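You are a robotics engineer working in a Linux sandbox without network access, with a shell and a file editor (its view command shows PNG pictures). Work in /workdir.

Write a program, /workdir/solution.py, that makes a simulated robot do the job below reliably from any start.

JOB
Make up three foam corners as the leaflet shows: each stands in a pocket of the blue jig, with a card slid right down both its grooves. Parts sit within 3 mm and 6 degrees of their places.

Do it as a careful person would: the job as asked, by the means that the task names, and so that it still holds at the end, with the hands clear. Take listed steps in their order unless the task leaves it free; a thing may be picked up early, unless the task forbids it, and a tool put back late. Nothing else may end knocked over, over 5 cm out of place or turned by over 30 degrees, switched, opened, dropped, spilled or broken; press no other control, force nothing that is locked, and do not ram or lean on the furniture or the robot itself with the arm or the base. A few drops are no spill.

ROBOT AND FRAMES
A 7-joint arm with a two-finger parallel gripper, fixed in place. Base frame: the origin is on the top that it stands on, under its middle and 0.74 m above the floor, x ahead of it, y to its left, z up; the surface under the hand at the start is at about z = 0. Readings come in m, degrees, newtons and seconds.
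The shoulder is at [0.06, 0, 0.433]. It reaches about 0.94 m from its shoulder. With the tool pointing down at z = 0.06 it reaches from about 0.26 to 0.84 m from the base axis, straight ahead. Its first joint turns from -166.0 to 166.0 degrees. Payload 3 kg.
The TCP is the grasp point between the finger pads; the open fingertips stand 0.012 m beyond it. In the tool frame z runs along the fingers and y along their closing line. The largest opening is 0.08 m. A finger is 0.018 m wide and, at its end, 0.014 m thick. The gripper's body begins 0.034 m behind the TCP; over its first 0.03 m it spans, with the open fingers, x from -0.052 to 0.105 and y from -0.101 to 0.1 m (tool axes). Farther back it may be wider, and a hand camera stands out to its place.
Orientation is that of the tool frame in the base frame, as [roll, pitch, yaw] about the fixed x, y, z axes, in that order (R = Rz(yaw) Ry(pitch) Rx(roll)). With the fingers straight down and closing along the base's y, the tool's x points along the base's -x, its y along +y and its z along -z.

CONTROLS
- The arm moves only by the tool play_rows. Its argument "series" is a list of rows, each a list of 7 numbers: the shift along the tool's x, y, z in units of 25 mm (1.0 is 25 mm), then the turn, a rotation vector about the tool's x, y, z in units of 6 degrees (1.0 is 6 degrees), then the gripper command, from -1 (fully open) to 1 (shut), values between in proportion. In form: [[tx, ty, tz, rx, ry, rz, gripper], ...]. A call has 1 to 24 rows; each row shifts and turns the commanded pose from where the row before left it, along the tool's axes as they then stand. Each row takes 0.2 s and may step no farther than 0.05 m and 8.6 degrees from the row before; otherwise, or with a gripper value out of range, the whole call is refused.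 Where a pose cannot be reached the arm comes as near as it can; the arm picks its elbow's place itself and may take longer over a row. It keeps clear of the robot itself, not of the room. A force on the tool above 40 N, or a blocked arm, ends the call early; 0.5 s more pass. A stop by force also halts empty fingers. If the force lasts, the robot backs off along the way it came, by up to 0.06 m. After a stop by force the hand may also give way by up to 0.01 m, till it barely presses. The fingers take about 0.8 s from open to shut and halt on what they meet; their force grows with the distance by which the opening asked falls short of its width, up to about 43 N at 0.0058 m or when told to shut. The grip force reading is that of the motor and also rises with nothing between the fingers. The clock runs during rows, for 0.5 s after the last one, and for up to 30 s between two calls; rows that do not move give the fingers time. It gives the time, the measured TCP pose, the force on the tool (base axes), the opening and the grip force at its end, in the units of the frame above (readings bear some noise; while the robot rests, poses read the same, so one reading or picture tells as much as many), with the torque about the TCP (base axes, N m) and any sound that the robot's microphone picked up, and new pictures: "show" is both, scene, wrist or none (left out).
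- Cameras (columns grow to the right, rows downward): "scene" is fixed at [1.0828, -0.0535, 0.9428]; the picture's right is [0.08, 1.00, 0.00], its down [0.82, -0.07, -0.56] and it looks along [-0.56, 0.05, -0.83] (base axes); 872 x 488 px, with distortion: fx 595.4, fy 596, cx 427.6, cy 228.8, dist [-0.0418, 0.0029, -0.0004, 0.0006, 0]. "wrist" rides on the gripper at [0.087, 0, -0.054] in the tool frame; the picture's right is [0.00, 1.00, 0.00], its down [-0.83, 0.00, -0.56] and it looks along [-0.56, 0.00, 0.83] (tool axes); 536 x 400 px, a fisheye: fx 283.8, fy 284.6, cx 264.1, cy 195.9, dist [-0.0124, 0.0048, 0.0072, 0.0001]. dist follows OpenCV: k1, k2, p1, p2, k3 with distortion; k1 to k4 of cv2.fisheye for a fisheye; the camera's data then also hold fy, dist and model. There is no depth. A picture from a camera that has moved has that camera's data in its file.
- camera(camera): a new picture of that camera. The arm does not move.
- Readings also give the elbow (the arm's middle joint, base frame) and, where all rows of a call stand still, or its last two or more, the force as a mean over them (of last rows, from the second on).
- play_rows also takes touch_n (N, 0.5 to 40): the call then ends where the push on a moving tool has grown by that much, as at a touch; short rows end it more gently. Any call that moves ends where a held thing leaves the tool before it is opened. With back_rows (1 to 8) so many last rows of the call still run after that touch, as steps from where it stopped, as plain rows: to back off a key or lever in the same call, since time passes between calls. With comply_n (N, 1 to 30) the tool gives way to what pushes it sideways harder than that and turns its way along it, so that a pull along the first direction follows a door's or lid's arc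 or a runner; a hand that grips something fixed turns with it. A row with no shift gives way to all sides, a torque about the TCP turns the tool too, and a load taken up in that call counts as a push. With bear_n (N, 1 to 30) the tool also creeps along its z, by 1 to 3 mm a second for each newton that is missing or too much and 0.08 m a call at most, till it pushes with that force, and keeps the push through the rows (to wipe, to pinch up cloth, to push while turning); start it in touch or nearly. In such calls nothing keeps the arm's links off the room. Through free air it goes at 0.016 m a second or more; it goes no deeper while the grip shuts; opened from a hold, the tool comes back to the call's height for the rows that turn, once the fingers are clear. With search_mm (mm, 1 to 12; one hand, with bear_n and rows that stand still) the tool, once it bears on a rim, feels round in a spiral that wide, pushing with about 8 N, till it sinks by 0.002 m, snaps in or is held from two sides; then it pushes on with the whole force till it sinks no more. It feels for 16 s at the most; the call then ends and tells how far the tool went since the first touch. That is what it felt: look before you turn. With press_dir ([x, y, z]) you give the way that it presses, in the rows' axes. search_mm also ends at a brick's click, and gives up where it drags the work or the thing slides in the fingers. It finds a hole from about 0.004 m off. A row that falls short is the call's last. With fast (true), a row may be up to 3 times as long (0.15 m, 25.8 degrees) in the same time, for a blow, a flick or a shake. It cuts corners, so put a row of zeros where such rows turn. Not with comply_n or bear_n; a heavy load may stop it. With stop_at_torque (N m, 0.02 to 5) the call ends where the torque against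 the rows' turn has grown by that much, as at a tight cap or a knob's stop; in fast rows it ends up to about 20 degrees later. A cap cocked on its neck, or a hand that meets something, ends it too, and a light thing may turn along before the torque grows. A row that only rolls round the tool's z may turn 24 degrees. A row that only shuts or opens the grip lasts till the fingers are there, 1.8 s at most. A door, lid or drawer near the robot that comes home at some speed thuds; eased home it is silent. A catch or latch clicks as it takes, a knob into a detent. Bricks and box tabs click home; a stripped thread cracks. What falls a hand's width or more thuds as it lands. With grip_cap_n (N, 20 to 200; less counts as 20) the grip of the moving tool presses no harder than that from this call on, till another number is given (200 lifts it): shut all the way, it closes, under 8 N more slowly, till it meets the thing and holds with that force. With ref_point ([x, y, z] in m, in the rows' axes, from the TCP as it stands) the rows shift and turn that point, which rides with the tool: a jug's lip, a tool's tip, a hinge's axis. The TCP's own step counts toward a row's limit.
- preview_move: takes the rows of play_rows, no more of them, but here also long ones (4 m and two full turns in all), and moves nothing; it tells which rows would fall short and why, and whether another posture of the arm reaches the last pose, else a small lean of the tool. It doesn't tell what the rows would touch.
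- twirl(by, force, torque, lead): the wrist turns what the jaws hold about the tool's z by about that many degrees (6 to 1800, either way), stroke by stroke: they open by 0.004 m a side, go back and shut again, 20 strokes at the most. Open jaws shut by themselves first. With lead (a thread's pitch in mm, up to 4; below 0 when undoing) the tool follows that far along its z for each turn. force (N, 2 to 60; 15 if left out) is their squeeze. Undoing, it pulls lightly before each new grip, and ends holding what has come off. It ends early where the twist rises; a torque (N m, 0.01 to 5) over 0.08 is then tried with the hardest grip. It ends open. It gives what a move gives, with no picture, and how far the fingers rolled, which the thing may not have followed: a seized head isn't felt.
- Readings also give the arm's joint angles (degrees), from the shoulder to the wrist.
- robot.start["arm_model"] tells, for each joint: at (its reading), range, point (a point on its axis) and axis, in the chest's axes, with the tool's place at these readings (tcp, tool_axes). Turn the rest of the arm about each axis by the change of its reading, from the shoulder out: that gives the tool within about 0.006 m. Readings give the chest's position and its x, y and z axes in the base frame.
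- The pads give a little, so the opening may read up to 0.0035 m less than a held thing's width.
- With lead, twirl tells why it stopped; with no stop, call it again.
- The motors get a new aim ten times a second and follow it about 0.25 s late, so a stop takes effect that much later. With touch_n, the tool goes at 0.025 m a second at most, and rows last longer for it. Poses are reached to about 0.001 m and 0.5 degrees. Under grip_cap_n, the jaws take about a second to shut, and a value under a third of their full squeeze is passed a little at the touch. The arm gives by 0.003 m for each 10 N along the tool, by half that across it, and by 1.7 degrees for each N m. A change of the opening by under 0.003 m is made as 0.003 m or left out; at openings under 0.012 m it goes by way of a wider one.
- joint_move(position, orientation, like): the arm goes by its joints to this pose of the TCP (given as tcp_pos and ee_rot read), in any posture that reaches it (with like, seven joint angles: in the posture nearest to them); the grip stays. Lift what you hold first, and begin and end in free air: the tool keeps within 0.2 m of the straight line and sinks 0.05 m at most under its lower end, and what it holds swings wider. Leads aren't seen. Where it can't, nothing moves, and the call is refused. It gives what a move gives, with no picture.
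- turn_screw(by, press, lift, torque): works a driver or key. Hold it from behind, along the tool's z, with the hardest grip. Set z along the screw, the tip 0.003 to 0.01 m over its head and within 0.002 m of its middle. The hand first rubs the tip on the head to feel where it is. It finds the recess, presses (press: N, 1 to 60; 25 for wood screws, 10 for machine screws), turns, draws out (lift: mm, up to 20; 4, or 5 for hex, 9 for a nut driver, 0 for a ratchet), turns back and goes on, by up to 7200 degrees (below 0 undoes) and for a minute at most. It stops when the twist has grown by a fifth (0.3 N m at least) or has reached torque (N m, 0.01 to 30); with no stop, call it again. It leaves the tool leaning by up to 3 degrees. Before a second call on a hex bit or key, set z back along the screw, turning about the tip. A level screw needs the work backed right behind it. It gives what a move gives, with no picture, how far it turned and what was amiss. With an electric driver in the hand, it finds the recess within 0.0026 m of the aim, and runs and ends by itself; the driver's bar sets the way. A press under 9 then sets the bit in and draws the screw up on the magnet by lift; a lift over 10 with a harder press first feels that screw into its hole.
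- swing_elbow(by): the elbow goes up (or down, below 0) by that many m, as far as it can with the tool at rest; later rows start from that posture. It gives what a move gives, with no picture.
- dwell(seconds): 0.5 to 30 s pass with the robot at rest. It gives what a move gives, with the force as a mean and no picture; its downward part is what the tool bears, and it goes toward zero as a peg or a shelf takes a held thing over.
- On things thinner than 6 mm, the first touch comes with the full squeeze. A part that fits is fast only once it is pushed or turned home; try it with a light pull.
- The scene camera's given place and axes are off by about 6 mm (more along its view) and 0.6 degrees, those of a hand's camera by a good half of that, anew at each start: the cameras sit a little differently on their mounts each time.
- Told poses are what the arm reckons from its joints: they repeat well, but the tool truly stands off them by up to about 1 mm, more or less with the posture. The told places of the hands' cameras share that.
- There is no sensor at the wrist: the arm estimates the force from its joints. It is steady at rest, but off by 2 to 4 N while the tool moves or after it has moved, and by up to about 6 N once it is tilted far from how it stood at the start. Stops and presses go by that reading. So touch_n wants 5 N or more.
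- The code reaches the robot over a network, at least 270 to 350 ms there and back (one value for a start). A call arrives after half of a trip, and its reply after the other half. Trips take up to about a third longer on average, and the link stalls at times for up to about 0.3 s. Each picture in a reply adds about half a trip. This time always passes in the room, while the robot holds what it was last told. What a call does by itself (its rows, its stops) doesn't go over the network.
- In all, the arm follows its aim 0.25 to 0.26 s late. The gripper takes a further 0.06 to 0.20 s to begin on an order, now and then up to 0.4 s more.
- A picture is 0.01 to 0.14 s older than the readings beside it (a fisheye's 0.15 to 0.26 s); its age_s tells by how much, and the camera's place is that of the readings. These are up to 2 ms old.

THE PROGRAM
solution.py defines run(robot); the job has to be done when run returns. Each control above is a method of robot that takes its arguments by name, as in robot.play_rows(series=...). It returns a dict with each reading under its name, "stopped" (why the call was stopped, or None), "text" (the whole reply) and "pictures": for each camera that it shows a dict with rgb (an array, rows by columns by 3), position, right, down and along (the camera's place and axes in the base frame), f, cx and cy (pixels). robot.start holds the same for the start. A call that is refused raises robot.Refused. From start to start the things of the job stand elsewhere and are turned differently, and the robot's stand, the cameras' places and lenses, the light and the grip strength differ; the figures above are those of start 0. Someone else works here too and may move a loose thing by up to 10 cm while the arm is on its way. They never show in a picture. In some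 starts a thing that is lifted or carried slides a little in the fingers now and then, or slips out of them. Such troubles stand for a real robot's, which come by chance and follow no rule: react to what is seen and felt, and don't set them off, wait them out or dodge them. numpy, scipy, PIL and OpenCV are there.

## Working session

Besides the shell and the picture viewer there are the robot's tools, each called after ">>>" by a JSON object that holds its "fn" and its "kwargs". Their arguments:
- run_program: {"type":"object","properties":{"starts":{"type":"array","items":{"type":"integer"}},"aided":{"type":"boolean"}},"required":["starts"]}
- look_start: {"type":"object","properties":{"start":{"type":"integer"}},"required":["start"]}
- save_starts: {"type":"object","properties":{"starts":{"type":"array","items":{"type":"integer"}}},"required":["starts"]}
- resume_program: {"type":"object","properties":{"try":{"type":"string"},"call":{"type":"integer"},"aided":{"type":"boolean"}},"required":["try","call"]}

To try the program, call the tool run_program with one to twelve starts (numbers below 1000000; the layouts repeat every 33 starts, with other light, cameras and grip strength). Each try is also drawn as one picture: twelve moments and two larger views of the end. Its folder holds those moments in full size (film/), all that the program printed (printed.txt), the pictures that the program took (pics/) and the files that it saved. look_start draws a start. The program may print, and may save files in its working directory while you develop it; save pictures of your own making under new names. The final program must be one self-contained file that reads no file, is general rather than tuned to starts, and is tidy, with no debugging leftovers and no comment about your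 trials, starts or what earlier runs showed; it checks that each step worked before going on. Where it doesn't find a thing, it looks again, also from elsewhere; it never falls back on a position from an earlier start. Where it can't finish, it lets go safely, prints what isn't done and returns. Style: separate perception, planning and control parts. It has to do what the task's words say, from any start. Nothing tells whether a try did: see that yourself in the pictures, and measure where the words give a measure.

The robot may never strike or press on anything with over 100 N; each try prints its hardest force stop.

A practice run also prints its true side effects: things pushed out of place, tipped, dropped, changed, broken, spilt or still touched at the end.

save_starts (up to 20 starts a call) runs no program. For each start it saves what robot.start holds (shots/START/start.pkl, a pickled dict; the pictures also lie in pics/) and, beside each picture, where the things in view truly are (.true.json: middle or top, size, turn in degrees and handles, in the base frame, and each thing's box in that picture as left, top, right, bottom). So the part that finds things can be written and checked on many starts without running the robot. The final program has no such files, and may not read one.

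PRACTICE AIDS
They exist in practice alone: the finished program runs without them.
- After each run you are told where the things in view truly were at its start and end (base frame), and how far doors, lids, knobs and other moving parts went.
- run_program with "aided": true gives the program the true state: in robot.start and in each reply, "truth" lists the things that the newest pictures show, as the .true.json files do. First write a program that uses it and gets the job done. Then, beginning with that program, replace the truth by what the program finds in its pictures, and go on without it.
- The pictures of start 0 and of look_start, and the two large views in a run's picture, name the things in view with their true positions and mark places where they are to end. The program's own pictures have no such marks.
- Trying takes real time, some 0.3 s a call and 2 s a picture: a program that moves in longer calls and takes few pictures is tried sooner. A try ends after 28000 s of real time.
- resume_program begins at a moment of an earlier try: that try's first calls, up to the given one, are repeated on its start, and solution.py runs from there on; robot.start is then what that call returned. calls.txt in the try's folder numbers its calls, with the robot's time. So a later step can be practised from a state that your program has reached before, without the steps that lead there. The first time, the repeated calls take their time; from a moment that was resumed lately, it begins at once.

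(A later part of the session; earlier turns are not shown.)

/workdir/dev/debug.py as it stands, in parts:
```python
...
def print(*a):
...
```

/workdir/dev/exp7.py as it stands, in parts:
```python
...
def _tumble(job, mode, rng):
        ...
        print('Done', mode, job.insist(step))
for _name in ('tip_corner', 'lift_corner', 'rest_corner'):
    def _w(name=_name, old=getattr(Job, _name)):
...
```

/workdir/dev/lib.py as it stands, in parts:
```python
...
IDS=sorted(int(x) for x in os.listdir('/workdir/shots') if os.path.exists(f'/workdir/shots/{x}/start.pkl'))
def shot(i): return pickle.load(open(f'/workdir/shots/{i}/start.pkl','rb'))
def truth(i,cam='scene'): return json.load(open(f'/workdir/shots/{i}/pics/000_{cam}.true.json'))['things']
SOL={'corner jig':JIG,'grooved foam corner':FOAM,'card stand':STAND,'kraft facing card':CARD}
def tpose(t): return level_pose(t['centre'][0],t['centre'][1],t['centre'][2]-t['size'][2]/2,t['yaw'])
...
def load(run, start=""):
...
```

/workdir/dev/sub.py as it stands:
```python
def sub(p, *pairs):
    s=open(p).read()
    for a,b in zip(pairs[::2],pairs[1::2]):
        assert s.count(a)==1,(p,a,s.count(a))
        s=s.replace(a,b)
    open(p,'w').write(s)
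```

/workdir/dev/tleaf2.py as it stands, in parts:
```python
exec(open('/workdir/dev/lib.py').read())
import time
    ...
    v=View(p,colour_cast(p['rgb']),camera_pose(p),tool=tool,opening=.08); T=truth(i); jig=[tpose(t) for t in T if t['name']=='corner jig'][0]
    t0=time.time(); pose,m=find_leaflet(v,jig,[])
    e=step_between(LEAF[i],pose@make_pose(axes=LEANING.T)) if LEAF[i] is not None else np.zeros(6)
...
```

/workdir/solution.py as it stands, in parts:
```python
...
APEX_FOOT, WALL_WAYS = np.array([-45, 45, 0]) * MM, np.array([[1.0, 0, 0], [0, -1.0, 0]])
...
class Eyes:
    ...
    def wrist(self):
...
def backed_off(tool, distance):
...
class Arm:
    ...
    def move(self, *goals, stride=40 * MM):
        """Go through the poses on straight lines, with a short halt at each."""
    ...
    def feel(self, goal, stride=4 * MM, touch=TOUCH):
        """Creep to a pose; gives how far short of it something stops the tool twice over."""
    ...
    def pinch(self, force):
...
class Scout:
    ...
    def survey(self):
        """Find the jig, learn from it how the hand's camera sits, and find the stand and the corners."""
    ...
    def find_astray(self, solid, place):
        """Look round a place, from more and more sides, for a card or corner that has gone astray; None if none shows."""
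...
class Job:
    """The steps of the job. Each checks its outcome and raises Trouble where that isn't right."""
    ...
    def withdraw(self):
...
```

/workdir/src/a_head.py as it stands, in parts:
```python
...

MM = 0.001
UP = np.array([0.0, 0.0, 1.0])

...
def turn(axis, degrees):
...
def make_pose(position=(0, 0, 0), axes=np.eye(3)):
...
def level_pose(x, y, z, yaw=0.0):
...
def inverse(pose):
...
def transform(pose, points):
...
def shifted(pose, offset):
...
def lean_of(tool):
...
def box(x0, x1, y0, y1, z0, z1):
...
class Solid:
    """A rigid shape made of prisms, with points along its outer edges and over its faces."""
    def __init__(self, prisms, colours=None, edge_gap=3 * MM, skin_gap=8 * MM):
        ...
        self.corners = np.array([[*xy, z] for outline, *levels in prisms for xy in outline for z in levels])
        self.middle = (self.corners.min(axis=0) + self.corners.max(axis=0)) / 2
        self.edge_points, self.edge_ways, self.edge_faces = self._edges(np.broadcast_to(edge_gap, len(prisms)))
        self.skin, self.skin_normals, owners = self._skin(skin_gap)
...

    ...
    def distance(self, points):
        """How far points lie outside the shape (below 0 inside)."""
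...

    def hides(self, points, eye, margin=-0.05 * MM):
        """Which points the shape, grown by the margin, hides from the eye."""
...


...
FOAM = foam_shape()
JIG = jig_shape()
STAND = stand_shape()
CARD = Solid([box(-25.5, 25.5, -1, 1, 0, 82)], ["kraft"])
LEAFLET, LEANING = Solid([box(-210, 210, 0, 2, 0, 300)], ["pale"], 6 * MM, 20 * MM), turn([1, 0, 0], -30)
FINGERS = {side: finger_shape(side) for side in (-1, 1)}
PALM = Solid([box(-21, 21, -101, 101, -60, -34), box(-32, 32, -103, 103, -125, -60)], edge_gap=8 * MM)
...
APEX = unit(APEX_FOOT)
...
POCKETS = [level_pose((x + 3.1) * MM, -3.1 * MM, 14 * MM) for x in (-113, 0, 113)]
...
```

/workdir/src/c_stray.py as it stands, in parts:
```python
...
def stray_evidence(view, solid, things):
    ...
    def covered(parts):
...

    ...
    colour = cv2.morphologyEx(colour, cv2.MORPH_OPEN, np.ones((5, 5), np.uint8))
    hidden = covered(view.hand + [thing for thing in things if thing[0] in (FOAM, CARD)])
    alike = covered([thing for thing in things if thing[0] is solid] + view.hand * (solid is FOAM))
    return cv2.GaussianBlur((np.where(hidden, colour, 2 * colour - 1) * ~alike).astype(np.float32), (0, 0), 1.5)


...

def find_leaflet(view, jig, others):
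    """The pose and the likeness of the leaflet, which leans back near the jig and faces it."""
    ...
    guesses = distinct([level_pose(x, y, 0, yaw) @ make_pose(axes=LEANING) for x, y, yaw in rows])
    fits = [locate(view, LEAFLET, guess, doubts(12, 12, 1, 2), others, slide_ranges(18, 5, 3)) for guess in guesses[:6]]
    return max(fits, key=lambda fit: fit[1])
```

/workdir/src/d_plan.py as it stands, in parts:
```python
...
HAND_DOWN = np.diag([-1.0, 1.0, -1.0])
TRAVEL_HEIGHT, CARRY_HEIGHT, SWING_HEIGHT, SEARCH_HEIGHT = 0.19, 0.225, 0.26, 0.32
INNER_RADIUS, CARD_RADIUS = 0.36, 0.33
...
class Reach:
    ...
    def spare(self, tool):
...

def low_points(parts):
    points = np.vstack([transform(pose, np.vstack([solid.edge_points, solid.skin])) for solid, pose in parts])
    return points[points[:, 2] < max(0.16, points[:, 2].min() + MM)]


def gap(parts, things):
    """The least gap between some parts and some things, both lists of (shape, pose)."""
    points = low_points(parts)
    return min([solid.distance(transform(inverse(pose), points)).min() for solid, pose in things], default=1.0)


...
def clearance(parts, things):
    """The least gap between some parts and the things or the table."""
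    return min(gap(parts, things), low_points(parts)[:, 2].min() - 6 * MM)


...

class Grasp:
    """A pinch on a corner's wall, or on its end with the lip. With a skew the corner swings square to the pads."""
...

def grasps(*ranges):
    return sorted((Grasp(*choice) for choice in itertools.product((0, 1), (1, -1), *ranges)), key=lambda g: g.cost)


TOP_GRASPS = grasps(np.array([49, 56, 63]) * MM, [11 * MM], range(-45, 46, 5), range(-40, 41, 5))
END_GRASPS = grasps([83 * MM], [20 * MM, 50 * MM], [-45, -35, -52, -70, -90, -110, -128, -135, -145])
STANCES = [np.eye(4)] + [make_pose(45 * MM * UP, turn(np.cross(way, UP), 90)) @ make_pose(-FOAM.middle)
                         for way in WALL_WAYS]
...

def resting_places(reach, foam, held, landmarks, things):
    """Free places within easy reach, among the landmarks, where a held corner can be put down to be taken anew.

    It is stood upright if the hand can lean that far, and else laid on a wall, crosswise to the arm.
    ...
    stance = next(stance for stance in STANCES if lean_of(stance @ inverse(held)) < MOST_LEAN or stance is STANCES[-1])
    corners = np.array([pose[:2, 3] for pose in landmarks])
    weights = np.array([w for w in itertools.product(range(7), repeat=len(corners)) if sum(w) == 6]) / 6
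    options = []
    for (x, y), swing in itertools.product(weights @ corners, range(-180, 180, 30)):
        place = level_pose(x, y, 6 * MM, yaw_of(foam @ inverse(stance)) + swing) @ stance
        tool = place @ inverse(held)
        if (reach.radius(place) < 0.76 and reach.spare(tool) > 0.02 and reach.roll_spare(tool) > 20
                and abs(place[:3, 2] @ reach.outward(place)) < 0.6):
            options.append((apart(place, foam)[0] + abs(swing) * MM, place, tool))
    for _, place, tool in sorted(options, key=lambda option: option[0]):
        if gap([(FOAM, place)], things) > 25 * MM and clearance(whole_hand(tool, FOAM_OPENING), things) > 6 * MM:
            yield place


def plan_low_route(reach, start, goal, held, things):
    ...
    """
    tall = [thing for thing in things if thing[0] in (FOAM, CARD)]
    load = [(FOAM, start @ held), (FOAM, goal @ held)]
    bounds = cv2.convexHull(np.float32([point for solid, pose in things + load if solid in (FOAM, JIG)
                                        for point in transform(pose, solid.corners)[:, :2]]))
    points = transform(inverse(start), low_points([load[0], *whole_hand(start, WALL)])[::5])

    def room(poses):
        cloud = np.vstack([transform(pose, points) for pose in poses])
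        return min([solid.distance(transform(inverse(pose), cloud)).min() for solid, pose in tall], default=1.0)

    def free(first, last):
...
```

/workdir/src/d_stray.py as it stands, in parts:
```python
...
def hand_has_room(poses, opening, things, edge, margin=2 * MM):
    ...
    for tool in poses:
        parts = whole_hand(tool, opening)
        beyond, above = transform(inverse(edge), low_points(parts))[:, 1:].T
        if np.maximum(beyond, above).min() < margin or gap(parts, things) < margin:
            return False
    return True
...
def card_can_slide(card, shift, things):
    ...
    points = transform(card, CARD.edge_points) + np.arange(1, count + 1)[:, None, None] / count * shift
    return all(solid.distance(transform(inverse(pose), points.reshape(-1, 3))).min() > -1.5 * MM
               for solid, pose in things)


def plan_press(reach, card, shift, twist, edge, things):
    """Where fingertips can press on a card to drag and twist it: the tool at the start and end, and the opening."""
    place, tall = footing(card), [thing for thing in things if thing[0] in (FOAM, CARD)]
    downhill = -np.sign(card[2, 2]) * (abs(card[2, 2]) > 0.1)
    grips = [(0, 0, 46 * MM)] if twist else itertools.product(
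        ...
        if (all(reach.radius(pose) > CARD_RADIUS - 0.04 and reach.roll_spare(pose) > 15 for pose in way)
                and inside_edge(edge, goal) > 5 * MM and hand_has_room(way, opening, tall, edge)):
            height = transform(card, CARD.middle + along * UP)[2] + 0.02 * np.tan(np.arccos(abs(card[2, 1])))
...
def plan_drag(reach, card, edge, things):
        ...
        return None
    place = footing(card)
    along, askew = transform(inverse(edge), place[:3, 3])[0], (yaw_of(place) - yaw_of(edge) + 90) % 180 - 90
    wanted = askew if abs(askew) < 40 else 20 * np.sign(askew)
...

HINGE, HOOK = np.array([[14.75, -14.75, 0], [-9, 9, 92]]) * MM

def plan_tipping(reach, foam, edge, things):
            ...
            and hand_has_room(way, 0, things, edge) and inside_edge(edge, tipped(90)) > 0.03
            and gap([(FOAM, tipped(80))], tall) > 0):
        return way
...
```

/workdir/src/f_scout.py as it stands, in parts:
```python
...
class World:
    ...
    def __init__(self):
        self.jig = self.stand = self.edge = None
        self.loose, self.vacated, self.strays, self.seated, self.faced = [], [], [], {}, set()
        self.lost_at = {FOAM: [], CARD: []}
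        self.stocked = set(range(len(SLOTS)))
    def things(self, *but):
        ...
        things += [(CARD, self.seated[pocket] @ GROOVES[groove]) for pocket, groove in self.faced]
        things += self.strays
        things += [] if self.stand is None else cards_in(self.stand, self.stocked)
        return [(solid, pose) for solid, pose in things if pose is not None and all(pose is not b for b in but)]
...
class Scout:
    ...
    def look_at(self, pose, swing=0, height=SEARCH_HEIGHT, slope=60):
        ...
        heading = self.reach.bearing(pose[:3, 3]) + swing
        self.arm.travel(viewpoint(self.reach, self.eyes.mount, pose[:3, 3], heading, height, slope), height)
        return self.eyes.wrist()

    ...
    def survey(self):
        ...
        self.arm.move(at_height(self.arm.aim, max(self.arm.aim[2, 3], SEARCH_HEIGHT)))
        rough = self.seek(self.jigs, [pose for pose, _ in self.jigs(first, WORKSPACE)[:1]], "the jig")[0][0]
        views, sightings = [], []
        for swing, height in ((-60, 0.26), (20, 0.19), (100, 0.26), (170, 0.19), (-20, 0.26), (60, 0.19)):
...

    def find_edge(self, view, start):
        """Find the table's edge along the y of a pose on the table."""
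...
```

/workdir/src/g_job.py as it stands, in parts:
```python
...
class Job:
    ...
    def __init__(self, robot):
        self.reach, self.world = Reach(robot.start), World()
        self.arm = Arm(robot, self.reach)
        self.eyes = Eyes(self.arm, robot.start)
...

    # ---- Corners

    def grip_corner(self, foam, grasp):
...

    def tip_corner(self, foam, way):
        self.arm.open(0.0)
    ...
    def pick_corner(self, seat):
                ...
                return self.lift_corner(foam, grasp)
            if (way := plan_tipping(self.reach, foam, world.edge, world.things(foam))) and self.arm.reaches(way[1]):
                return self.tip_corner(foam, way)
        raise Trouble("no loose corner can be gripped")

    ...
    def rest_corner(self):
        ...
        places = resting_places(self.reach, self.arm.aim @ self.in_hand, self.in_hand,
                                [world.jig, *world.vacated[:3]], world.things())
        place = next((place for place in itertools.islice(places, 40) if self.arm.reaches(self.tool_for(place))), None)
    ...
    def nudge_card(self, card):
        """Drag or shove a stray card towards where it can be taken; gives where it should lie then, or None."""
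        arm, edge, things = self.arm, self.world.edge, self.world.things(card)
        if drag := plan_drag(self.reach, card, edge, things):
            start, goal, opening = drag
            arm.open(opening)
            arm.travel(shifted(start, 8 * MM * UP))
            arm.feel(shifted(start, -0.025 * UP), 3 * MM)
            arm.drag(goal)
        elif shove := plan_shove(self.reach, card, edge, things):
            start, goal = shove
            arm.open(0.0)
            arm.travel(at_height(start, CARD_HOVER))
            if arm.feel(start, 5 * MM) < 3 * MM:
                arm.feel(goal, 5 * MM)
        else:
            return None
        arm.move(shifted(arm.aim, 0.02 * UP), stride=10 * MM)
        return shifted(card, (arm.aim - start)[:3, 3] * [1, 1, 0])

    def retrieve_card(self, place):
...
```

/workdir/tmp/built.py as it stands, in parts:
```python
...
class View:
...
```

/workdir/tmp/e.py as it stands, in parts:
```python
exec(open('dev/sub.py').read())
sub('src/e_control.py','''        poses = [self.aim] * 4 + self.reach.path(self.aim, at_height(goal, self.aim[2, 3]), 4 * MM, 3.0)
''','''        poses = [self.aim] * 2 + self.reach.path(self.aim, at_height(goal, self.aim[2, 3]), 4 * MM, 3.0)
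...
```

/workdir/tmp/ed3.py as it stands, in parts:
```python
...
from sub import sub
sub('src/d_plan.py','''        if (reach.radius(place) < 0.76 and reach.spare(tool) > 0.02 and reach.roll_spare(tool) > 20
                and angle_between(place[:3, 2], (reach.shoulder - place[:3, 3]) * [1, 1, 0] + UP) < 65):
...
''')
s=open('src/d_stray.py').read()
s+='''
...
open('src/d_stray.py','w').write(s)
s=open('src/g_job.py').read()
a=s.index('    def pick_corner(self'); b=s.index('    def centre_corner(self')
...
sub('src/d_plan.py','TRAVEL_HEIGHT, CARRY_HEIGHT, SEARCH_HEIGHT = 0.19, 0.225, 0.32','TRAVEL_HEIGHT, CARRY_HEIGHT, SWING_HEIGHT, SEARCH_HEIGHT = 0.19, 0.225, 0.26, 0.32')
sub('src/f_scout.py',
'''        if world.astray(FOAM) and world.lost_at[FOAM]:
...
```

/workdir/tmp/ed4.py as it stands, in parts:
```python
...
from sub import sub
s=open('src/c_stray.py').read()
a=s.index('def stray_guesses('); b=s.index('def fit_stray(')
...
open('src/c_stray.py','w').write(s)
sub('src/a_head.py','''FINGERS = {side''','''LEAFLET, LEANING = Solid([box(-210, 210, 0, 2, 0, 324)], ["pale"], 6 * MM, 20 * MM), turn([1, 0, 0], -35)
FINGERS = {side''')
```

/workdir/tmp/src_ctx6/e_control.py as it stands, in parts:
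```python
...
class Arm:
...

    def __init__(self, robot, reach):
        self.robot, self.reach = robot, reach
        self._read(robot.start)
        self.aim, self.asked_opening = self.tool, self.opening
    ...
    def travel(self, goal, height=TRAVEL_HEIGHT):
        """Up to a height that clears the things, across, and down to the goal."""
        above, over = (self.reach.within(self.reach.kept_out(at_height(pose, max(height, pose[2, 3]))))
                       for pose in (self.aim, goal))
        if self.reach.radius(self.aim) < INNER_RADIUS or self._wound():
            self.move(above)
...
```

```bash
cd /workdir; cat > tmp/ed5.py <<'EOF'
import sys; sys.path.insert(0,'/workdir/dev')
from sub import sub
sub('src/a_head.py','''        self.middle = (self.corners.min(axis=0) + self.corners.max(axis=0)) / 2
''','''        self.size = np.ptp(self.corners, axis=0)
        self.middle = self.corners.min(axis=0) + self.size / 2
''','''    def hides(self''','''    def nearest(self, points):
        """How near the nearest of some points comes to the shape, but FAR at the most."""
        near = np.all(np.abs(points - self.middle) < self.size / 2 + FAR, axis=1)
        return self.distance(points[near]).min(initial=FAR)

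    def hides(self''','''MM = 0.001
''','''MM, FAR = 0.001, 0.04
''','''FINGERS = {side''','''LEAFLET_BERTH = Solid([box(-230, 230, -18, 120, 0, 320)], edge_gap=0.04, skin_gap=0.2)
FINGERS = {side''')
sub('src/d_plan.py','''def low_points(parts):
    points = np.vstack([transform(pose, np.vstack([solid.edge_points, solid.skin])) for solid, pose in parts])
    return points[points[:, 2] < max(0.16, points[:, 2].min() + MM)]
''','''def points_of(parts):
    return np.vstack([transform(pose, points) for solid, pose in parts for points in (solid.edge_points, solid.skin)])


def tall(things):
    return [thing for thing in things if thing[0] not in (JIG, STAND)]
''','''    points = low_points(parts)
    return min([solid.distance(transform(inverse(pose), points)).min() for solid, pose in things], default=1.0)
''','''    return gap_from(points_of(parts), things)
''','''def gap(parts, things):''','''def gap_from(points, things):
    return min([solid.nearest(transform(inverse(pose), points)) for solid, pose in things], default=FAR)


def gap(parts, things):''',
'''    return min(gap(parts, things), low_points(parts)[:, 2].min() - 6 * MM)
''','''    return min(gap(parts, things), *(lowest(*part) - 6 * MM for part in parts))
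''','''    tall = [thing for thing in things if thing[0] in (FOAM, CARD)]
    load''','''    load''','low_points([load[0]','points_of([load[0]',
'''        cloud = np.vstack([transform(pose, points) for pose in poses])
        return min([solid.distance(transform(inverse(pose), cloud)).min() for solid, pose in tall], default=1.0)
''','''        return min(gap_from(transform(pose, points), tall(things)) for pose in poses)
''',
'''class Grasp:''','''def plan_crossing(reach, start, goal, height, obstacles):
    """Where the hand rises to and comes down from between two poses: at a height, or higher to clear obstacles."""
    for level in (height, OVER_LEAFLET):
        ends = [reach.within(reach.kept_out(at_height(pose, max(level, pose[2, 3])))) for pose in (start, goal)]
        if all(gap(whole_hand(pose, FOAM_OPENING), obstacles) > 0 for pose in reach.path(*ends, 0.05, 20)):
            break
    return ends


class Grasp:''','SWING_HEIGHT, SEARCH_HEIGHT = 0.19, 0.225, 0.26, 0.32','SWING_HEIGHT, SEARCH_HEIGHT, OVER_LEAFLET = 0.19, 0.225, 0.26, 0.32, 0.36')
sub('src/d_stray.py','''        parts = whole_hand(tool, opening)
        beyond, above = transform(inverse(edge), low_points(parts))[:, 1:].T
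        if np.maximum(beyond, above).min() < margin or gap(parts, things) < margin:
''','''        points = points_of(whole_hand(tool, opening))
        beyond, above = transform(inverse(edge), points)[:, 1:].T
        if np.maximum(beyond, above).min() < margin or gap_from(points, things) < margin:
''','''    place, tall = footing(card), [thing for thing in things if thing[0] in (FOAM, CARD)]
''','''    place = footing(card)
''','hand_has_room(way, opening, tall, edge)','hand_has_room(way, opening, tall(things), edge)',
'''    tall = [thing for thing in things if thing[0] in (FOAM, CARD)]
''','','gap([(FOAM, tipped(80))], tall)','gap([(FOAM, tipped(80))], tall(things))',
'''    return all(solid.distance(transform(inverse(pose), points.reshape(-1, 3))).min() > -1.5 * MM
               for solid, pose in things)
''','''    return gap_from(points.reshape(-1, 3), things) > -1.5 * MM
''')
sub('src/c_stray.py','''    hidden = covered(view.hand + [thing for thing in things if thing[0] in (FOAM, CARD)])
    alike = covered([thing for thing in things if thing[0] is solid] + view.hand * (solid is FOAM))
''','''    hiding = view.hand + tall(things)
    hidden, alike = covered(hiding), covered([thing for thing in hiding if (thing[0] is CARD) == (solid is CARD)])
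''')
sub('src/e_control.py','''        self.robot, self.reach = robot, reach
''','''        self.robot, self.reach, self.obstacles = robot, reach, obstacles
''','def __init__(self, robot, reach):','def __init__(self, robot, reach, obstacles):',
'''        above, over = (self.reach.within(self.reach.kept_out(at_height(pose, max(height, pose[2, 3]))))
                       for pose in (self.aim, goal))
''','''        above, over = plan_crossing(self.reach, self.aim, goal, height, self.obstacles)
''')
sub('src/f_scout.py','''        self.loose, self.vacated, self.strays, self.seated, self.faced = [], [], [], {}, set()
''','''        self.obstacles, self.loose, self.vacated, self.strays, self.seated, self.faced = [], [], [], [], {}, set()
''','things += self.strays\n','things += self.strays + self.obstacles\n',
'''        self.arm.travel(viewpoint(self.reach, self.eyes.mount, pose[:3, 3], heading, height, slope), height)
''','''        tool = viewpoint(self.reach, self.eyes.mount, pose[:3, 3], heading, height, slope)
        if height < SEARCH_HEIGHT and gap(whole_hand(tool, self.arm.opening), self.world.obstacles) < 0:
            return self.look_at(pose, swing, SEARCH_HEIGHT, slope)
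        self.arm.travel(tool, height)
''','''        rough = self.seek(self.jigs, [pose for pose, _ in self.jigs(first, WORKSPACE)[:1]], "the jig")[0][0]
''','''        (rough, *_), view = self.seek(self.jigs, [pose for pose, _ in self.jigs(first, WORKSPACE)[:1]], "the jig")
        self.mark_leaflet(itertools.chain([first, view], self.overviews()), rough)
''','''    def find_edge(self''','''    def mark_leaflet(self, views, jig):
        """Note the leaflet as an obstacle, from the first view that shows it."""
        for view in views:
            leaflet, merit = find_leaflet(view, jig)
            if merit > SURE:
                self.world.obstacles[:] = [(LEAFLET_BERTH, leaflet)]
                return

    def find_edge(self''')
sub('src/c_stray.py','def find_leaflet(view, jig, others):','def find_leaflet(view, jig):','doubts(12, 12, 1, 2), others, slide','doubts(12, 12, 1, 2), (), slide')
sub('src/g_job.py','Arm(robot, self.reach)','Arm(robot, self.reach, self.world.obstacles)')
sub('dev/tleaf2.py','find_leaflet(v,jig,[])','find_leaflet(v,jig)')
sub('dev/exp7.py','low_points','points_of')
EOF
python3 tmp/ed5.py; cat > dev/ttip.py <<'EOF'
exec(open('/workdir/dev/lib.py').read())
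import time, collections
LEAF=pickle.load(open('/workdir/tmp/leaf.pkl','rb')); rng=np.random.default_rng(0); C=collections.Counter()
ROOF=make_pose(axes=turn(np.cross(APEX,UP),90))@make_pose(-FOAM.middle); ROOF=shifted(ROOF,-lowest(FOAM,ROOF)*UP)
def scene(i):
    d=shot(i); R=Reach(d); T=truth(i); jig=[tpose(t) for t in T if t['name']=='corner jig'][0]
    F=sorted([tpose(t) for t in T if t['name']=='grooved foam corner'],key=R.radius)
    st=[(SOL[t['name']],tpose(t)) for t in T if t['name'] in ('card stand','kraft facing card')]
    stand=[p for s,p in st if s is STAND][0]; away=away_from_robot(R,stand); edge=make_pose(stand[:3,3]*[1,1,0]+away*.16,np.c_[np.cross(away,UP),away,UP])
    ob=[(LEAFLET_BERTH,LEAF[i]@make_pose((0,-.095,0),LEANING))] if LEAF[i] is not None else []
    return R,jig,F,st,edge,ob
def cases(stance,n=4):
  for i in IDS:
    R,jig,F,st,edge,ob=scene(i)
    for _ in range(n):
        k=rng.integers(3); things=[(FOAM,p) for p in F[k+1:]]+[(JIG,jig)]+[(FOAM,jig@POCKETS[j]) for j in range(k)]+st+ob
        for _ in range(200):
            a=rng.uniform(); x,y=(a*F[k]+(1-a)*jig@POCKETS[k])[:2,3]+rng.normal(0,.04,2); f=level_pose(x,y,0.003,rng.uniform(-180,180))@stance()
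            if gap([(FOAM,f)],things)>0 and inside_edge(edge,level_pose(x,y,0))>.05: yield i,R,jig,F,k,edge,things,f; break
if len(sys.argv)>1:
    for i,R,jig,F,k,edge,things,f in cases(lambda:ROOF):
        C['tip',plan_tipping(R,f,edge,things) is not None]+=1
        C['tip free',plan_tipping(R,f,edge,[]) is not None]+=1
    for i,R,jig,F,k,edge,things,f in cases(lambda:STANCES[rng.integers(1,3)]):
        g=next((g for g in END_GRASPS if grasp_fits(R,g,f,things)),None)
        p=g and next(resting_places(R,f,g.held,[jig]+F[:k+1],things),None)
        C['B',g and round(lean_of(inverse(g.held))),p is not None]+=1
    for k in sorted(C,key=str): print(k,C[k])
EOF
python3 dev/ttip.py 1
```

```text
Traceback (most recent call last):
  File "/workdir/dev/ttip.py", line 21, in <module>
    for i,R,jig,F,k,edge,things,f in cases(lambda:ROOF):
                                     ~~~~~^^^^^^^^^^^^^
  File "/workdir/dev/ttip.py", line 14, in cases
    R,jig,F,st,edge,ob=scene(i)
                       ~~~~~^^^
  File "/workdir/dev/ttip.py", line 9, in scene
    stand=[p for s,p in st if s is STAND][0]; away=away_from_robot(R,stand); edge=make_pose(stand[:3,3]*[1,1,0]+away*.16,np.c_[np.cross(away,UP),away,UP])
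          ~~~~~~~~~~~~~~~~~~~~~~~~~~~~~~~^^^
IndexError: list index out of range
```

```bash
cd /workdir; python3 - <<'EOF'
import sys; sys.path.insert(0,'/workdir/dev')
from sub import sub
sub('dev/ttip.py','''    stand=[p for s,p in st if s is STAND][0]; away=away_from_robot(R,stand); edge=make_pose(stand[:3,3]*[1,1,0]+away*.16,np.c_[np.cross(away,UP),away,UP])
''','''    cs=[p for s,p in st if s is CARD]; stand=level_pose(*np.mean([p[:2,3] for p in cs],axis=0),0,yaw_of(cs[0])); away=away_from_robot(R,stand)
    p=d['pictures']['scene']; v=View(p,colour_cast(p['rgb']),camera_pose(p)); s0=make_pose(stand[:3,3]*[1,1,0],np.c_[np.cross(away,UP),away,UP])
    edge=table_edge(v,s0,st+[(JIG,jig)])
    if edge is None or abs(yaw_of(inverse(s0)@edge))>5: edge=s0@make_pose((0,.18,0))
    edge=s0@make_pose((0,inside_edge(edge,s0),0))
''')
EOF
python3 dev/ttip.py 1
```

```text
('B', 110, False) 1
('B', 110, True) 4
('B', 128, True) 1
('B', 35, False) 1
('B', 35, True) 54
('B', 45, False) 8
('B', 45, True) 19
('B', 52, False) 6
('B', 52, True) 3
('B', 70, False) 1
('B', 70, True) 13
('B', 90, True) 12
('B', None, False) 8
('tip free', False) 79
('tip free', True) 52
('tip', False) 107
('tip', True) 24
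```

```bash
cd /workdir; cat > dev/exp8.py <<'EOF'

def _run(robot):
    job = Job(robot); world, arm, reach = job.world, job.arm, job.reach
    rng = np.random.default_rng(_zl.crc32(robot.start['pictures']['scene']['rgb'].tobytes()))
    job.scout.survey(); _tumble(job, 'D', rng)
    for force, depth in ((25, 0.02), (200, 0.03)):
        foam = job.scout.find_astray(FOAM, world.lost_at[FOAM][-1])
        tools = [foam @ make_pose(APEX_FOOT + 0.047 * UP - APEX * (depth - 0.012), np.c_[s * UP, np.cross(-APEX, s * UP), -APEX]) for s in (1, -1)]
        tool = max(tools, key=reach.roll_spare)
        arm.open(2 * depth + 0.01); arm.travel(backed_off(tool, 0.04)); arm.feel(tool); arm.pinch(force)
        print('Done pinched', arm.opening, arm.reply['ft_force'], arm.reply['grasp_force'])
        try:
            arm.move(shifted(arm.aim, 0.02 * UP), stride=0.005); print('Done lifted', arm.opening)
            job.eyes.scene(); job.eyes.wrist(); print('Done', [(x['centre'], x['tilt']) for x in _T['truth'] if 'foam' in x['name'] and x['tilt'] > 20], arm.opening)
            robot.dwell(seconds=5); job.eyes.wrist(); print('Done', [(x['centre'], x['tilt']) for x in _T['truth'] if 'foam' in x['name'] and x['tilt'] > 20], arm.opening)
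            arm.feel(tool)
        except Trouble as t: print('Done', t)
        arm.open(0.08); job.withdraw()
EOF
cat src/*.py dev/debug.py dev/exp7.py dev/exp8.py > solution.py
```

```text
(no output)
```

>>> {"fn": "run_program", "kwargs": {"starts": [18], "aided": true}}

```text
start 18: the program ran to its end; ended at 172 s after 67 calls; force stops 0; side effects: none; picture: runs/033_start18/film.png
truly, at the start (base frame, m): corner jig middle [0.494, -0.123, 0.015], turned -96.0 degrees; grooved foam corner middle [0.721, -0.422, 0.056], turned 137.0 degrees; kraft facing card middle [0.326, 0.09, 0.047], turned 135.0 degrees; kraft facing card middle [0.285, 0.049, 0.047], turned 135.0 degrees; grooved foam corner middle [0.636, -0.328, 0.056], turned -135.0 degrees; kraft facing card middle [0.248, 0.012, 0.047], turned 135.0 degrees; kraft facing card middle [0.264, 0.147, 0.047], turned 135.0 degrees; grooved foam corner middle [0.77, -0.29, 0.056], turned 46.0 degrees; kraft facing card middle [0.225, 0.108, 0.047], turned 135.0 degrees; kraft facing card middle [0.186, 0.069, 0.047], turned 135.0 degrees; card stand middle [0.256, 0.079, 0.012], turned 135.0 degrees
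truly, at the end (base frame, m): corner jig middle [0.494, -0.123, 0.015], turned -96.0 degrees; grooved foam corner middle [0.721, -0.424, 0.056], turned 137.0 degrees; kraft facing card middle [0.326, 0.09, 0.047], turned 135.0 degrees; kraft facing card middle [0.285, 0.049, 0.047], turned 135.0 degrees; grooved foam corner middle [0.669, -0.156, 0.024], turned 140.0 degrees; kraft facing card middle [0.248, 0.012, 0.047], turned 135.0 degrees; kraft facing card middle [0.264, 0.147, 0.047], turned 135.0 degrees; grooved foam corner middle [0.77, -0.291, 0.056], turned 46.0 degrees; kraft facing card middle [0.225, 0.108, 0.047], turned 135.0 degrees; kraft facing card middle [0.186, 0.069, 0.047], turned 135.0 degrees; corner board middle [0.724, -0.337, 0.003], turned 133.0 degrees
16 Done lift_corner 0.02 0 0
38 Done stray corner v3/12 0.87 t90 err [ 0.4  0.  -0.1] -4 [([663, -155, 24], 90)]
42 Done pinched 0.0238 [1.9, 1.6, 11.1] 20.9
43 Done stopped in row 5: the held thing left the tool; the commanded pose is now the measured one
52 Done stray corner v3/15 0.87 t90 err [-0.   0.5  0. ] -4 [([666, -156, 24], 90)]
56 Done pinched 0.045 [0.0, 2.3, 12.5] 17.6
57 Done lifted 0.0063
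59 Done [([0.669, -0.156, 0.023], 90)] 0.0057
61 Done [([0.67, -0.156, 0.023], 90)] 0.0056
```

```bash
cd /workdir; cat > tmp/ed6.py <<'EOF'
import sys; sys.path.insert(0,'/workdir/dev')
from sub import sub
s=open('src/d_stray.py').read()
a=s.index('HINGE, HOOK =')
s=s[:a]+'''HINGE, HOOK, SADDLE_OPENING = np.array([14.75, -14.75, 0]) * MM, np.array([-9, 9, 92]) * MM, 66 * MM


def lies_like_a_roof(foam):
    return foam[2, :3] @ APEX > 0.9


def plan_tipping(reach, foam, edge, things, margin=0.0):
    """Poses of the shut fingers that slip under the ridge of a corner lying like a roof, and tip it onto its floor."""
    def tipped(angle):
        return foam @ turn_about(HINGE, np.cross(UP, APEX), angle)

    if inside_edge(edge, tipped(90)) < 0.03 + margin or gap([(FOAM, tipped(80))], tall(things)) <= margin:
        return None
    for lean in (45, 35):
        tool = foam @ make_pose(HOOK, turn(np.cross(APEX, UP), -lean) @ np.c_[-UP, np.cross(APEX, UP), -APEX])
        tool = tool @ make_pose((-11 * MM, 0, -3 * MM))
        way = [backed_off(tool, 0.035)] + [shifted(tool, transform(tipped(angle), HOOK) - transform(foam, HOOK))
                                           for angle in range(0, 64, 9)]
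        if (all(reach.spare(pose) > 0.005 + margin and reach.roll_spare(pose) > 15 + margin / MM for pose in way)
                and gap(whole_hand(way[0], 0), things) > margin and hand_has_room(way, 0, things, edge)):
            return way
    return None


def plan_saddle(reach, foam, edge, things):
    """How fingers astride its ridge drag a corner to where it can be tipped: as for a press on a card."""
    ridge = transform(foam, APEX_FOOT + 45 * MM * UP)
    along = unit(foam[:3, 2] * [1, 1, 0])
    starts = [make_pose(ridge - (SADDLE_OPENING / 2 - FINGERTIP) * UP, np.c_[way, np.cross(way, UP), -UP])
              for way in (along, -along)]
    shifts = [np.zeros(3)] + [turn(UP, yaw)[:, 0] * length for length in (0.04, 0.08, 0.13) for yaw in range(0, 360, 30)]
    moves = sorted(itertools.product(shifts, range(-150, 151, 30)), key=lambda m: np.linalg.norm(m[0]) + abs(m[1]) * MM / 2)
    for shift, twist in moves[1:]:
        changes = [shifted(turn_about(ridge, UP, part * twist), part * shift) for part in np.linspace(0, 1, 7)]
        if (plan_tipping(reach, changes[-1] @ foam, edge, things, 10 * MM)
                and all(gap([(FOAM, change @ foam)], things) > -4 * MM for change in changes)):
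            for start in starts:
                way = [change @ start for change in changes]
                headings = [reach.split(pose)[1] for pose in way]
                if (all(reach.spare(pose) > 0 and reach.roll_spare(pose) > 15 for pose in way) and np.ptp(headings) < 180
                        and hand_has_room(way, SADDLE_OPENING, tall(things), edge)):
                    return start, way[-1], SADDLE_OPENING
    return None
'''
open('src/d_stray.py','w').write(s)
sub('src/d_plan.py','''def grasps(*ranges):
    return sorted((Grasp(*choice) for choice in itertools.product((0, 1), (1, -1), *ranges)), key=lambda g: g.cost)


TOP_GRASPS = grasps(np.array([49, 56, 63]) * MM, [11 * MM], range(-45, 46, 5), range(-40, 41, 5))
END_GRASPS = grasps([83 * MM], [20 * MM, 50 * MM], [-45, -35, -52, -70, -90, -110, -128, -135, -145])
''','''TOP_GRASPS = sorted((Grasp(*choice) for choice in itertools.product(
    (0, 1), (1, -1), np.array([49, 56, 63]) * MM, [11 * MM], range(-45, 46, 5), range(-40, 41, 5))), key=lambda g: g.cost)
END_GRASPS = [Grasp(wall, side, 83 * MM, depth, -pitch) for pitch in (45, 36, 54, 90, 70, 110, 135, 126, 144)
              for wall, side, depth in itertools.product((0, 1), (-1, 1), (20 * MM, 50 * MM))]
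''','''def resting_places(reach, foam, held, landmarks, things):
    """Free places within easy reach, among the landmarks, where a held corner can be put down to be taken anew.
''','''def resting_places(reach, foam, held, landmarks, edge, things):
    """Free places within easy reach, near the landmarks, where a held corner can be put down to be taken anew.
''','''    corners = np.array([pose[:2, 3] for pose in landmarks])
    weights = np.array([w for w in itertools.product(range(7), repeat=len(corners)) if sum(w) == 6]) / 6
    options = []
    for (x, y), swing in itertools.product(weights @ corners, range(-180, 180, 30)):
        place = level_pose(x, y, 6 * MM, yaw_of(foam @ inverse(stance)) + swing) @ stance
        tool = place @ inverse(held)
        if (reach.radius(place) < 0.76 and reach.spare(tool) > 0.02 and reach.roll_spare(tool) > 20
                and abs(place[:3, 2] @ reach.outward(place)) < 0.6):
            options.append((apart(place, foam)[0] + abs(swing) * MM, place, tool))
    for _, place, tool in sorted(options, key=lambda option: option[0]):
        if gap([(FOAM, place)], things) > 25 * MM and clearance(whole_hand(tool, FOAM_OPENING), things) > 6 * MM:
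            yield place
''','''    bounds, middle = cv2.convexHull(np.float32([pose[:2, 3] for pose in landmarks])), transform(foam, FOAM.middle)
    options = []
    for x, y in middle[:2] + np.array(list(itertools.product(np.arange(-0.4, 0.41, 0.025), repeat=2))):
        spot, outside = level_pose(x, y, 6 * MM), max(0, -cv2.pointPolygonTest(bounds, (x, y), True))
        if outside < 0.1 and 0.42 < reach.radius(spot) < 0.76 and inside_edge(edge, spot) > 0.07:
            options += [(np.hypot(*(middle[:2] - (x, y))) + 2 * outside + abs(swing) * MM, spot, swing)
                        for swing in range(-180, 180, 30)]
    for _, spot, swing in sorted(options, key=lambda option: option[0]):
        place = spot @ level_pose(0, 0, 0, yaw_of(foam @ inverse(stance)) + swing) @ stance
        tool = place @ inverse(held)
        if (reach.spare(tool) > 0.02 and reach.roll_spare(tool) > 20 and abs(place[:3, 2] @ reach.outward(place)) < 0.6
                and gap([(FOAM, place)], things) > 25 * MM and clearance(whole_hand(tool, FOAM_OPENING), things) > 6 * MM):
            yield place
''')
sub('src/g_job.py','[world.jig, *world.vacated[:3]], world.things())','[world.jig, *world.vacated], world.edge, world.things())',
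'''            if (way := plan_tipping(self.reach, foam, world.edge, world.things(foam))) and self.arm.reaches(way[1]):
                return self.tip_corner(foam, way)
''','''            if lies_like_a_roof(foam):
                if (way := plan_tipping(self.reach, foam, world.edge, world.things(foam))) and self.arm.reaches(way[1]):
                    return self.tip_corner(way)
                if saddle := plan_saddle(self.reach, foam, world.edge, world.things(foam)):
                    return world.lost_at[FOAM].append(shifted(foam, self.press_and_drag(*saddle)))
''','def tip_corner(self, foam, way):','def tip_corner(self, way):',
'''            start, goal, opening = drag
            arm.open(opening)
            arm.travel(shifted(start, 8 * MM * UP))
            arm.feel(shifted(start, -0.025 * UP), 3 * MM)
            arm.drag(goal)
        elif shove := plan_shove(self.reach, card, edge, things):
            start, goal = shove
            arm.open(0.0)
            arm.travel(at_height(start, CARD_HOVER))
            if arm.feel(start, 5 * MM) < 3 * MM:
                arm.feel(goal, 5 * MM)
        else:
            return None
        arm.move(shifted(arm.aim, 0.02 * UP), stride=10 * MM)
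        return shifted(card, (arm.aim - start)[:3, 3] * [1, 1, 0])
''','''            return shifted(card, self.press_and_drag(*drag))
        if shove := plan_shove(self.reach, card, edge, things):
            return shifted(card, self.shove(*shove))
        return None
''','''        arm, edge, things = self.arm, self.world.edge, self.world.things(card)
''','''        edge, things = self.world.edge, self.world.things(card)
''','''    # ---- Corners
''','''    # ---- Pushing

    def back_up(self, start):
        """Lift the fingers off what they have pushed; gives how far they have come over the table."""
        self.arm.move(self.reach.within(shifted(self.arm.aim, 0.02 * UP)), stride=10 * MM)
        return (self.arm.aim - start)[:3, 3] * [1, 1, 0]

    def press_and_drag(self, start, goal, opening):
        self.arm.open(opening)
        self.arm.travel(shifted(start, 8 * MM * UP))
        self.arm.feel(shifted(start, -0.025 * UP), 3 * MM)
        self.arm.drag(goal)
        return self.back_up(start)

    def shove(self, start, goal):
        self.arm.open(0.0)
        self.arm.travel(at_height(start, CARD_HOVER))
        if self.arm.feel(start, 5 * MM) < 3 * MM:
            self.arm.feel(goal, 5 * MM)
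        return self.back_up(start)

    # ---- Corners
''')
sub('dev/ttip.py','''        C['tip',plan_tipping(R,f,edge,things) is not None]+=1
        C['tip free',plan_tipping(R,f,edge,[]) is not None]+=1
''','''        t0=time.time(); w=plan_tipping(R,f,edge,things); sd=w or plan_saddle(R,f,edge,things); C['tip',w and round(lean_of(w[0])),sd is not None]+=1; C['time']+=time.time()-t0
        if sd is None:
            later=[t for t in things if t[0] is not FOAM]+[(FOAM,jig@p) for p in POCKETS[:2]]
            C['later',bool(plan_tipping(R,f,edge,later) or plan_saddle(R,f,edge,later))]+=1
''','[jig]+F[:k+1],things)','[jig]+F[:k+1],edge,things)')
sub('dev/exp7.py',"('tip_corner', 'lift_corner', 'rest_corner')","('tip_corner', 'lift_corner', 'rest_corner', 'press_and_drag')")
EOF
python3 tmp/ed6.py; time python3 dev/ttip.py 1
```

```text
('B', 110, True) 5
('B', 135, True) 1
('B', 45, False) 4
('B', 45, True) 78
('B', 54, False) 4
('B', 54, True) 8
('B', 90, True) 23
('B', None, False) 8
('later', False) 20
('later', True) 3
('tip', 35, True) 51
('tip', None, False) 23
('tip', None, True) 57
time 51.80999755859375
real	1m51.273s
user	1m50.287s
sys	0m0.701s
```

```bash
cd /workdir; sed -i 's/turn(np.cross(APEX, UP), -lean)/turn(np.cross(APEX, UP), lean)/' src/d_stray.py; cat > tmp/t.py <<'EOF'
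exec(open('/workdir/dev/ttip.py').read())
for lean in (45,35,28):
    f=level_pose(.6,0,0,0)@ROOF
    tool = f @ make_pose(HOOK, turn(np.cross(APEX, UP), lean) @ np.c_[-UP, np.cross(APEX, UP), -APEX])@ make_pose((-11 * MM, 0, -3 * MM))
    print(lean,[(round(1e3*gap([p],[(FOAM,f)]),1),round(1e3*lowest(*p),1)) for p in whole_hand(tool,0)])
    for a in range(0,64,9):
        g=f@turn_about(HINGE,np.cross(UP,APEX),a); t=shifted(tool,transform(g,HOOK)-transform(f,HOOK))
        print('  ',a,[round(1e3*gap([p],[(FOAM,g)]),1) for p in whole_hand(t,0)],round(1e3*lowest(FOAM,g),1))
EOF
python3 tmp/t.py
```

```text
45 [(np.float64(11.1), np.float64(37.1)), (np.float64(1.4), np.float64(13.1)), (np.float64(1.4), np.float64(13.1)), (np.float64(16.6), np.float64(26.5))]
   0 [np.float64(11.1), np.float64(1.4), np.float64(1.4), np.float64(16.6)] 0.0
   9 [np.float64(16.1), np.float64(1.5), np.float64(1.5), np.float64(17.6)] 0.0
   18 [np.float64(20.4), np.float64(1.5), np.float64(1.5), np.float64(16.9)] -0.0
   27 [np.float64(24.1), np.float64(1.5), np.float64(1.5), np.float64(15.9)] -0.0
   36 [np.float64(27.0), np.float64(1.5), np.float64(1.5), np.float64(24.4)] -0.0
   45 [np.float64(29.0), np.float64(1.4), np.float64(1.4), np.float64(37.0)] -0.0
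   54 [np.float64(23.5), np.float64(0.7), np.float64(0.7), np.float64(37.8)] -0.0
   63 [np.float64(17.3), np.float64(-0.0), np.float64(-0.0), np.float64(36.4)] -0.0
35 [(np.float64(5.0), np.float64(45.5)), (np.float64(0.3), np.float64(14.7)), (np.float64(0.3), np.float64(14.7)), (np.float64(13.7), np.float64(40.9))]
   0 [np.float64(5.0), np.float64(0.3), np.float64(0.3), np.float64(13.7)] 0.0
   9 [np.float64(10.5), np.float64(1.4), np.float64(1.4), np.float64(15.5)] 0.0
   18 [np.float64(15.5), np.float64(1.4), np.float64(1.4), np.float64(17.6)] -0.0
   27 [np.float64(20.0), np.float64(1.5), np.float64(1.5), np.float64(17.0)] -0.0
   36 [np.float64(23.7), np.float64(1.5), np.float64(1.5), np.float64(15.1)] -0.0
   45 [np.float64(26.7), np.float64(1.5), np.float64(1.5), np.float64(23.8)] -0.0
   54 [np.float64(28.8), np.float64(1.4), np.float64(1.4), np.float64(35.4)] -0.0
   63 [np.float64(24.2), np.float64(0.8), np.float64(0.8), np.float64(38.5)] -0.0
28 [(np.float64(0.5), np.float64(51.2)), (np.float64(-1.0), np.float64(16.3)), (np.float64(-1.0), np.float64(16.3)), (np.float64(12.3), np.float64(50.8))]
   0 [np.float64(0.5), np.float64(-1.0), np.float64(-1.0), np.float64(12.3)] 0.0
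   9 [np.float64(6.3), np.float64(0.6), np.float64(0.6), np.float64(13.9)] 0.0
   18 [np.float64(11.7), np.float64(1.4), np.float64(1.4), np.float64(17.1)] -0.0
   27 [np.float64(16.6), np.float64(1.5), np.float64(1.5), np.float64(17.6)] -0.0
   36 [np.float64(20.9), np.float64(1.5), np.float64(1.5), np.float64(16.7)] -0.0
   45 [np.float64(24.5), np.float64(1.5), np.float64(1.5), np.float64(17.0)] -0.0
   54 [np.float64(27.2), np.float64(1.5), np.float64(1.5), np.float64(25.5)] -0.0
   63 [np.float64(28.4), np.float64(1.3), np.float64(1.3), np.float64(38.1)] -0.0
```

```bash
cd /workdir; cat src/*.py dev/debug.py dev/exp7.py > solution.py; (python3 dev/ttip.py 1 > tmp/ttip.txt 2>&1 &) ; sleep 1
```

```text
(no output)
```

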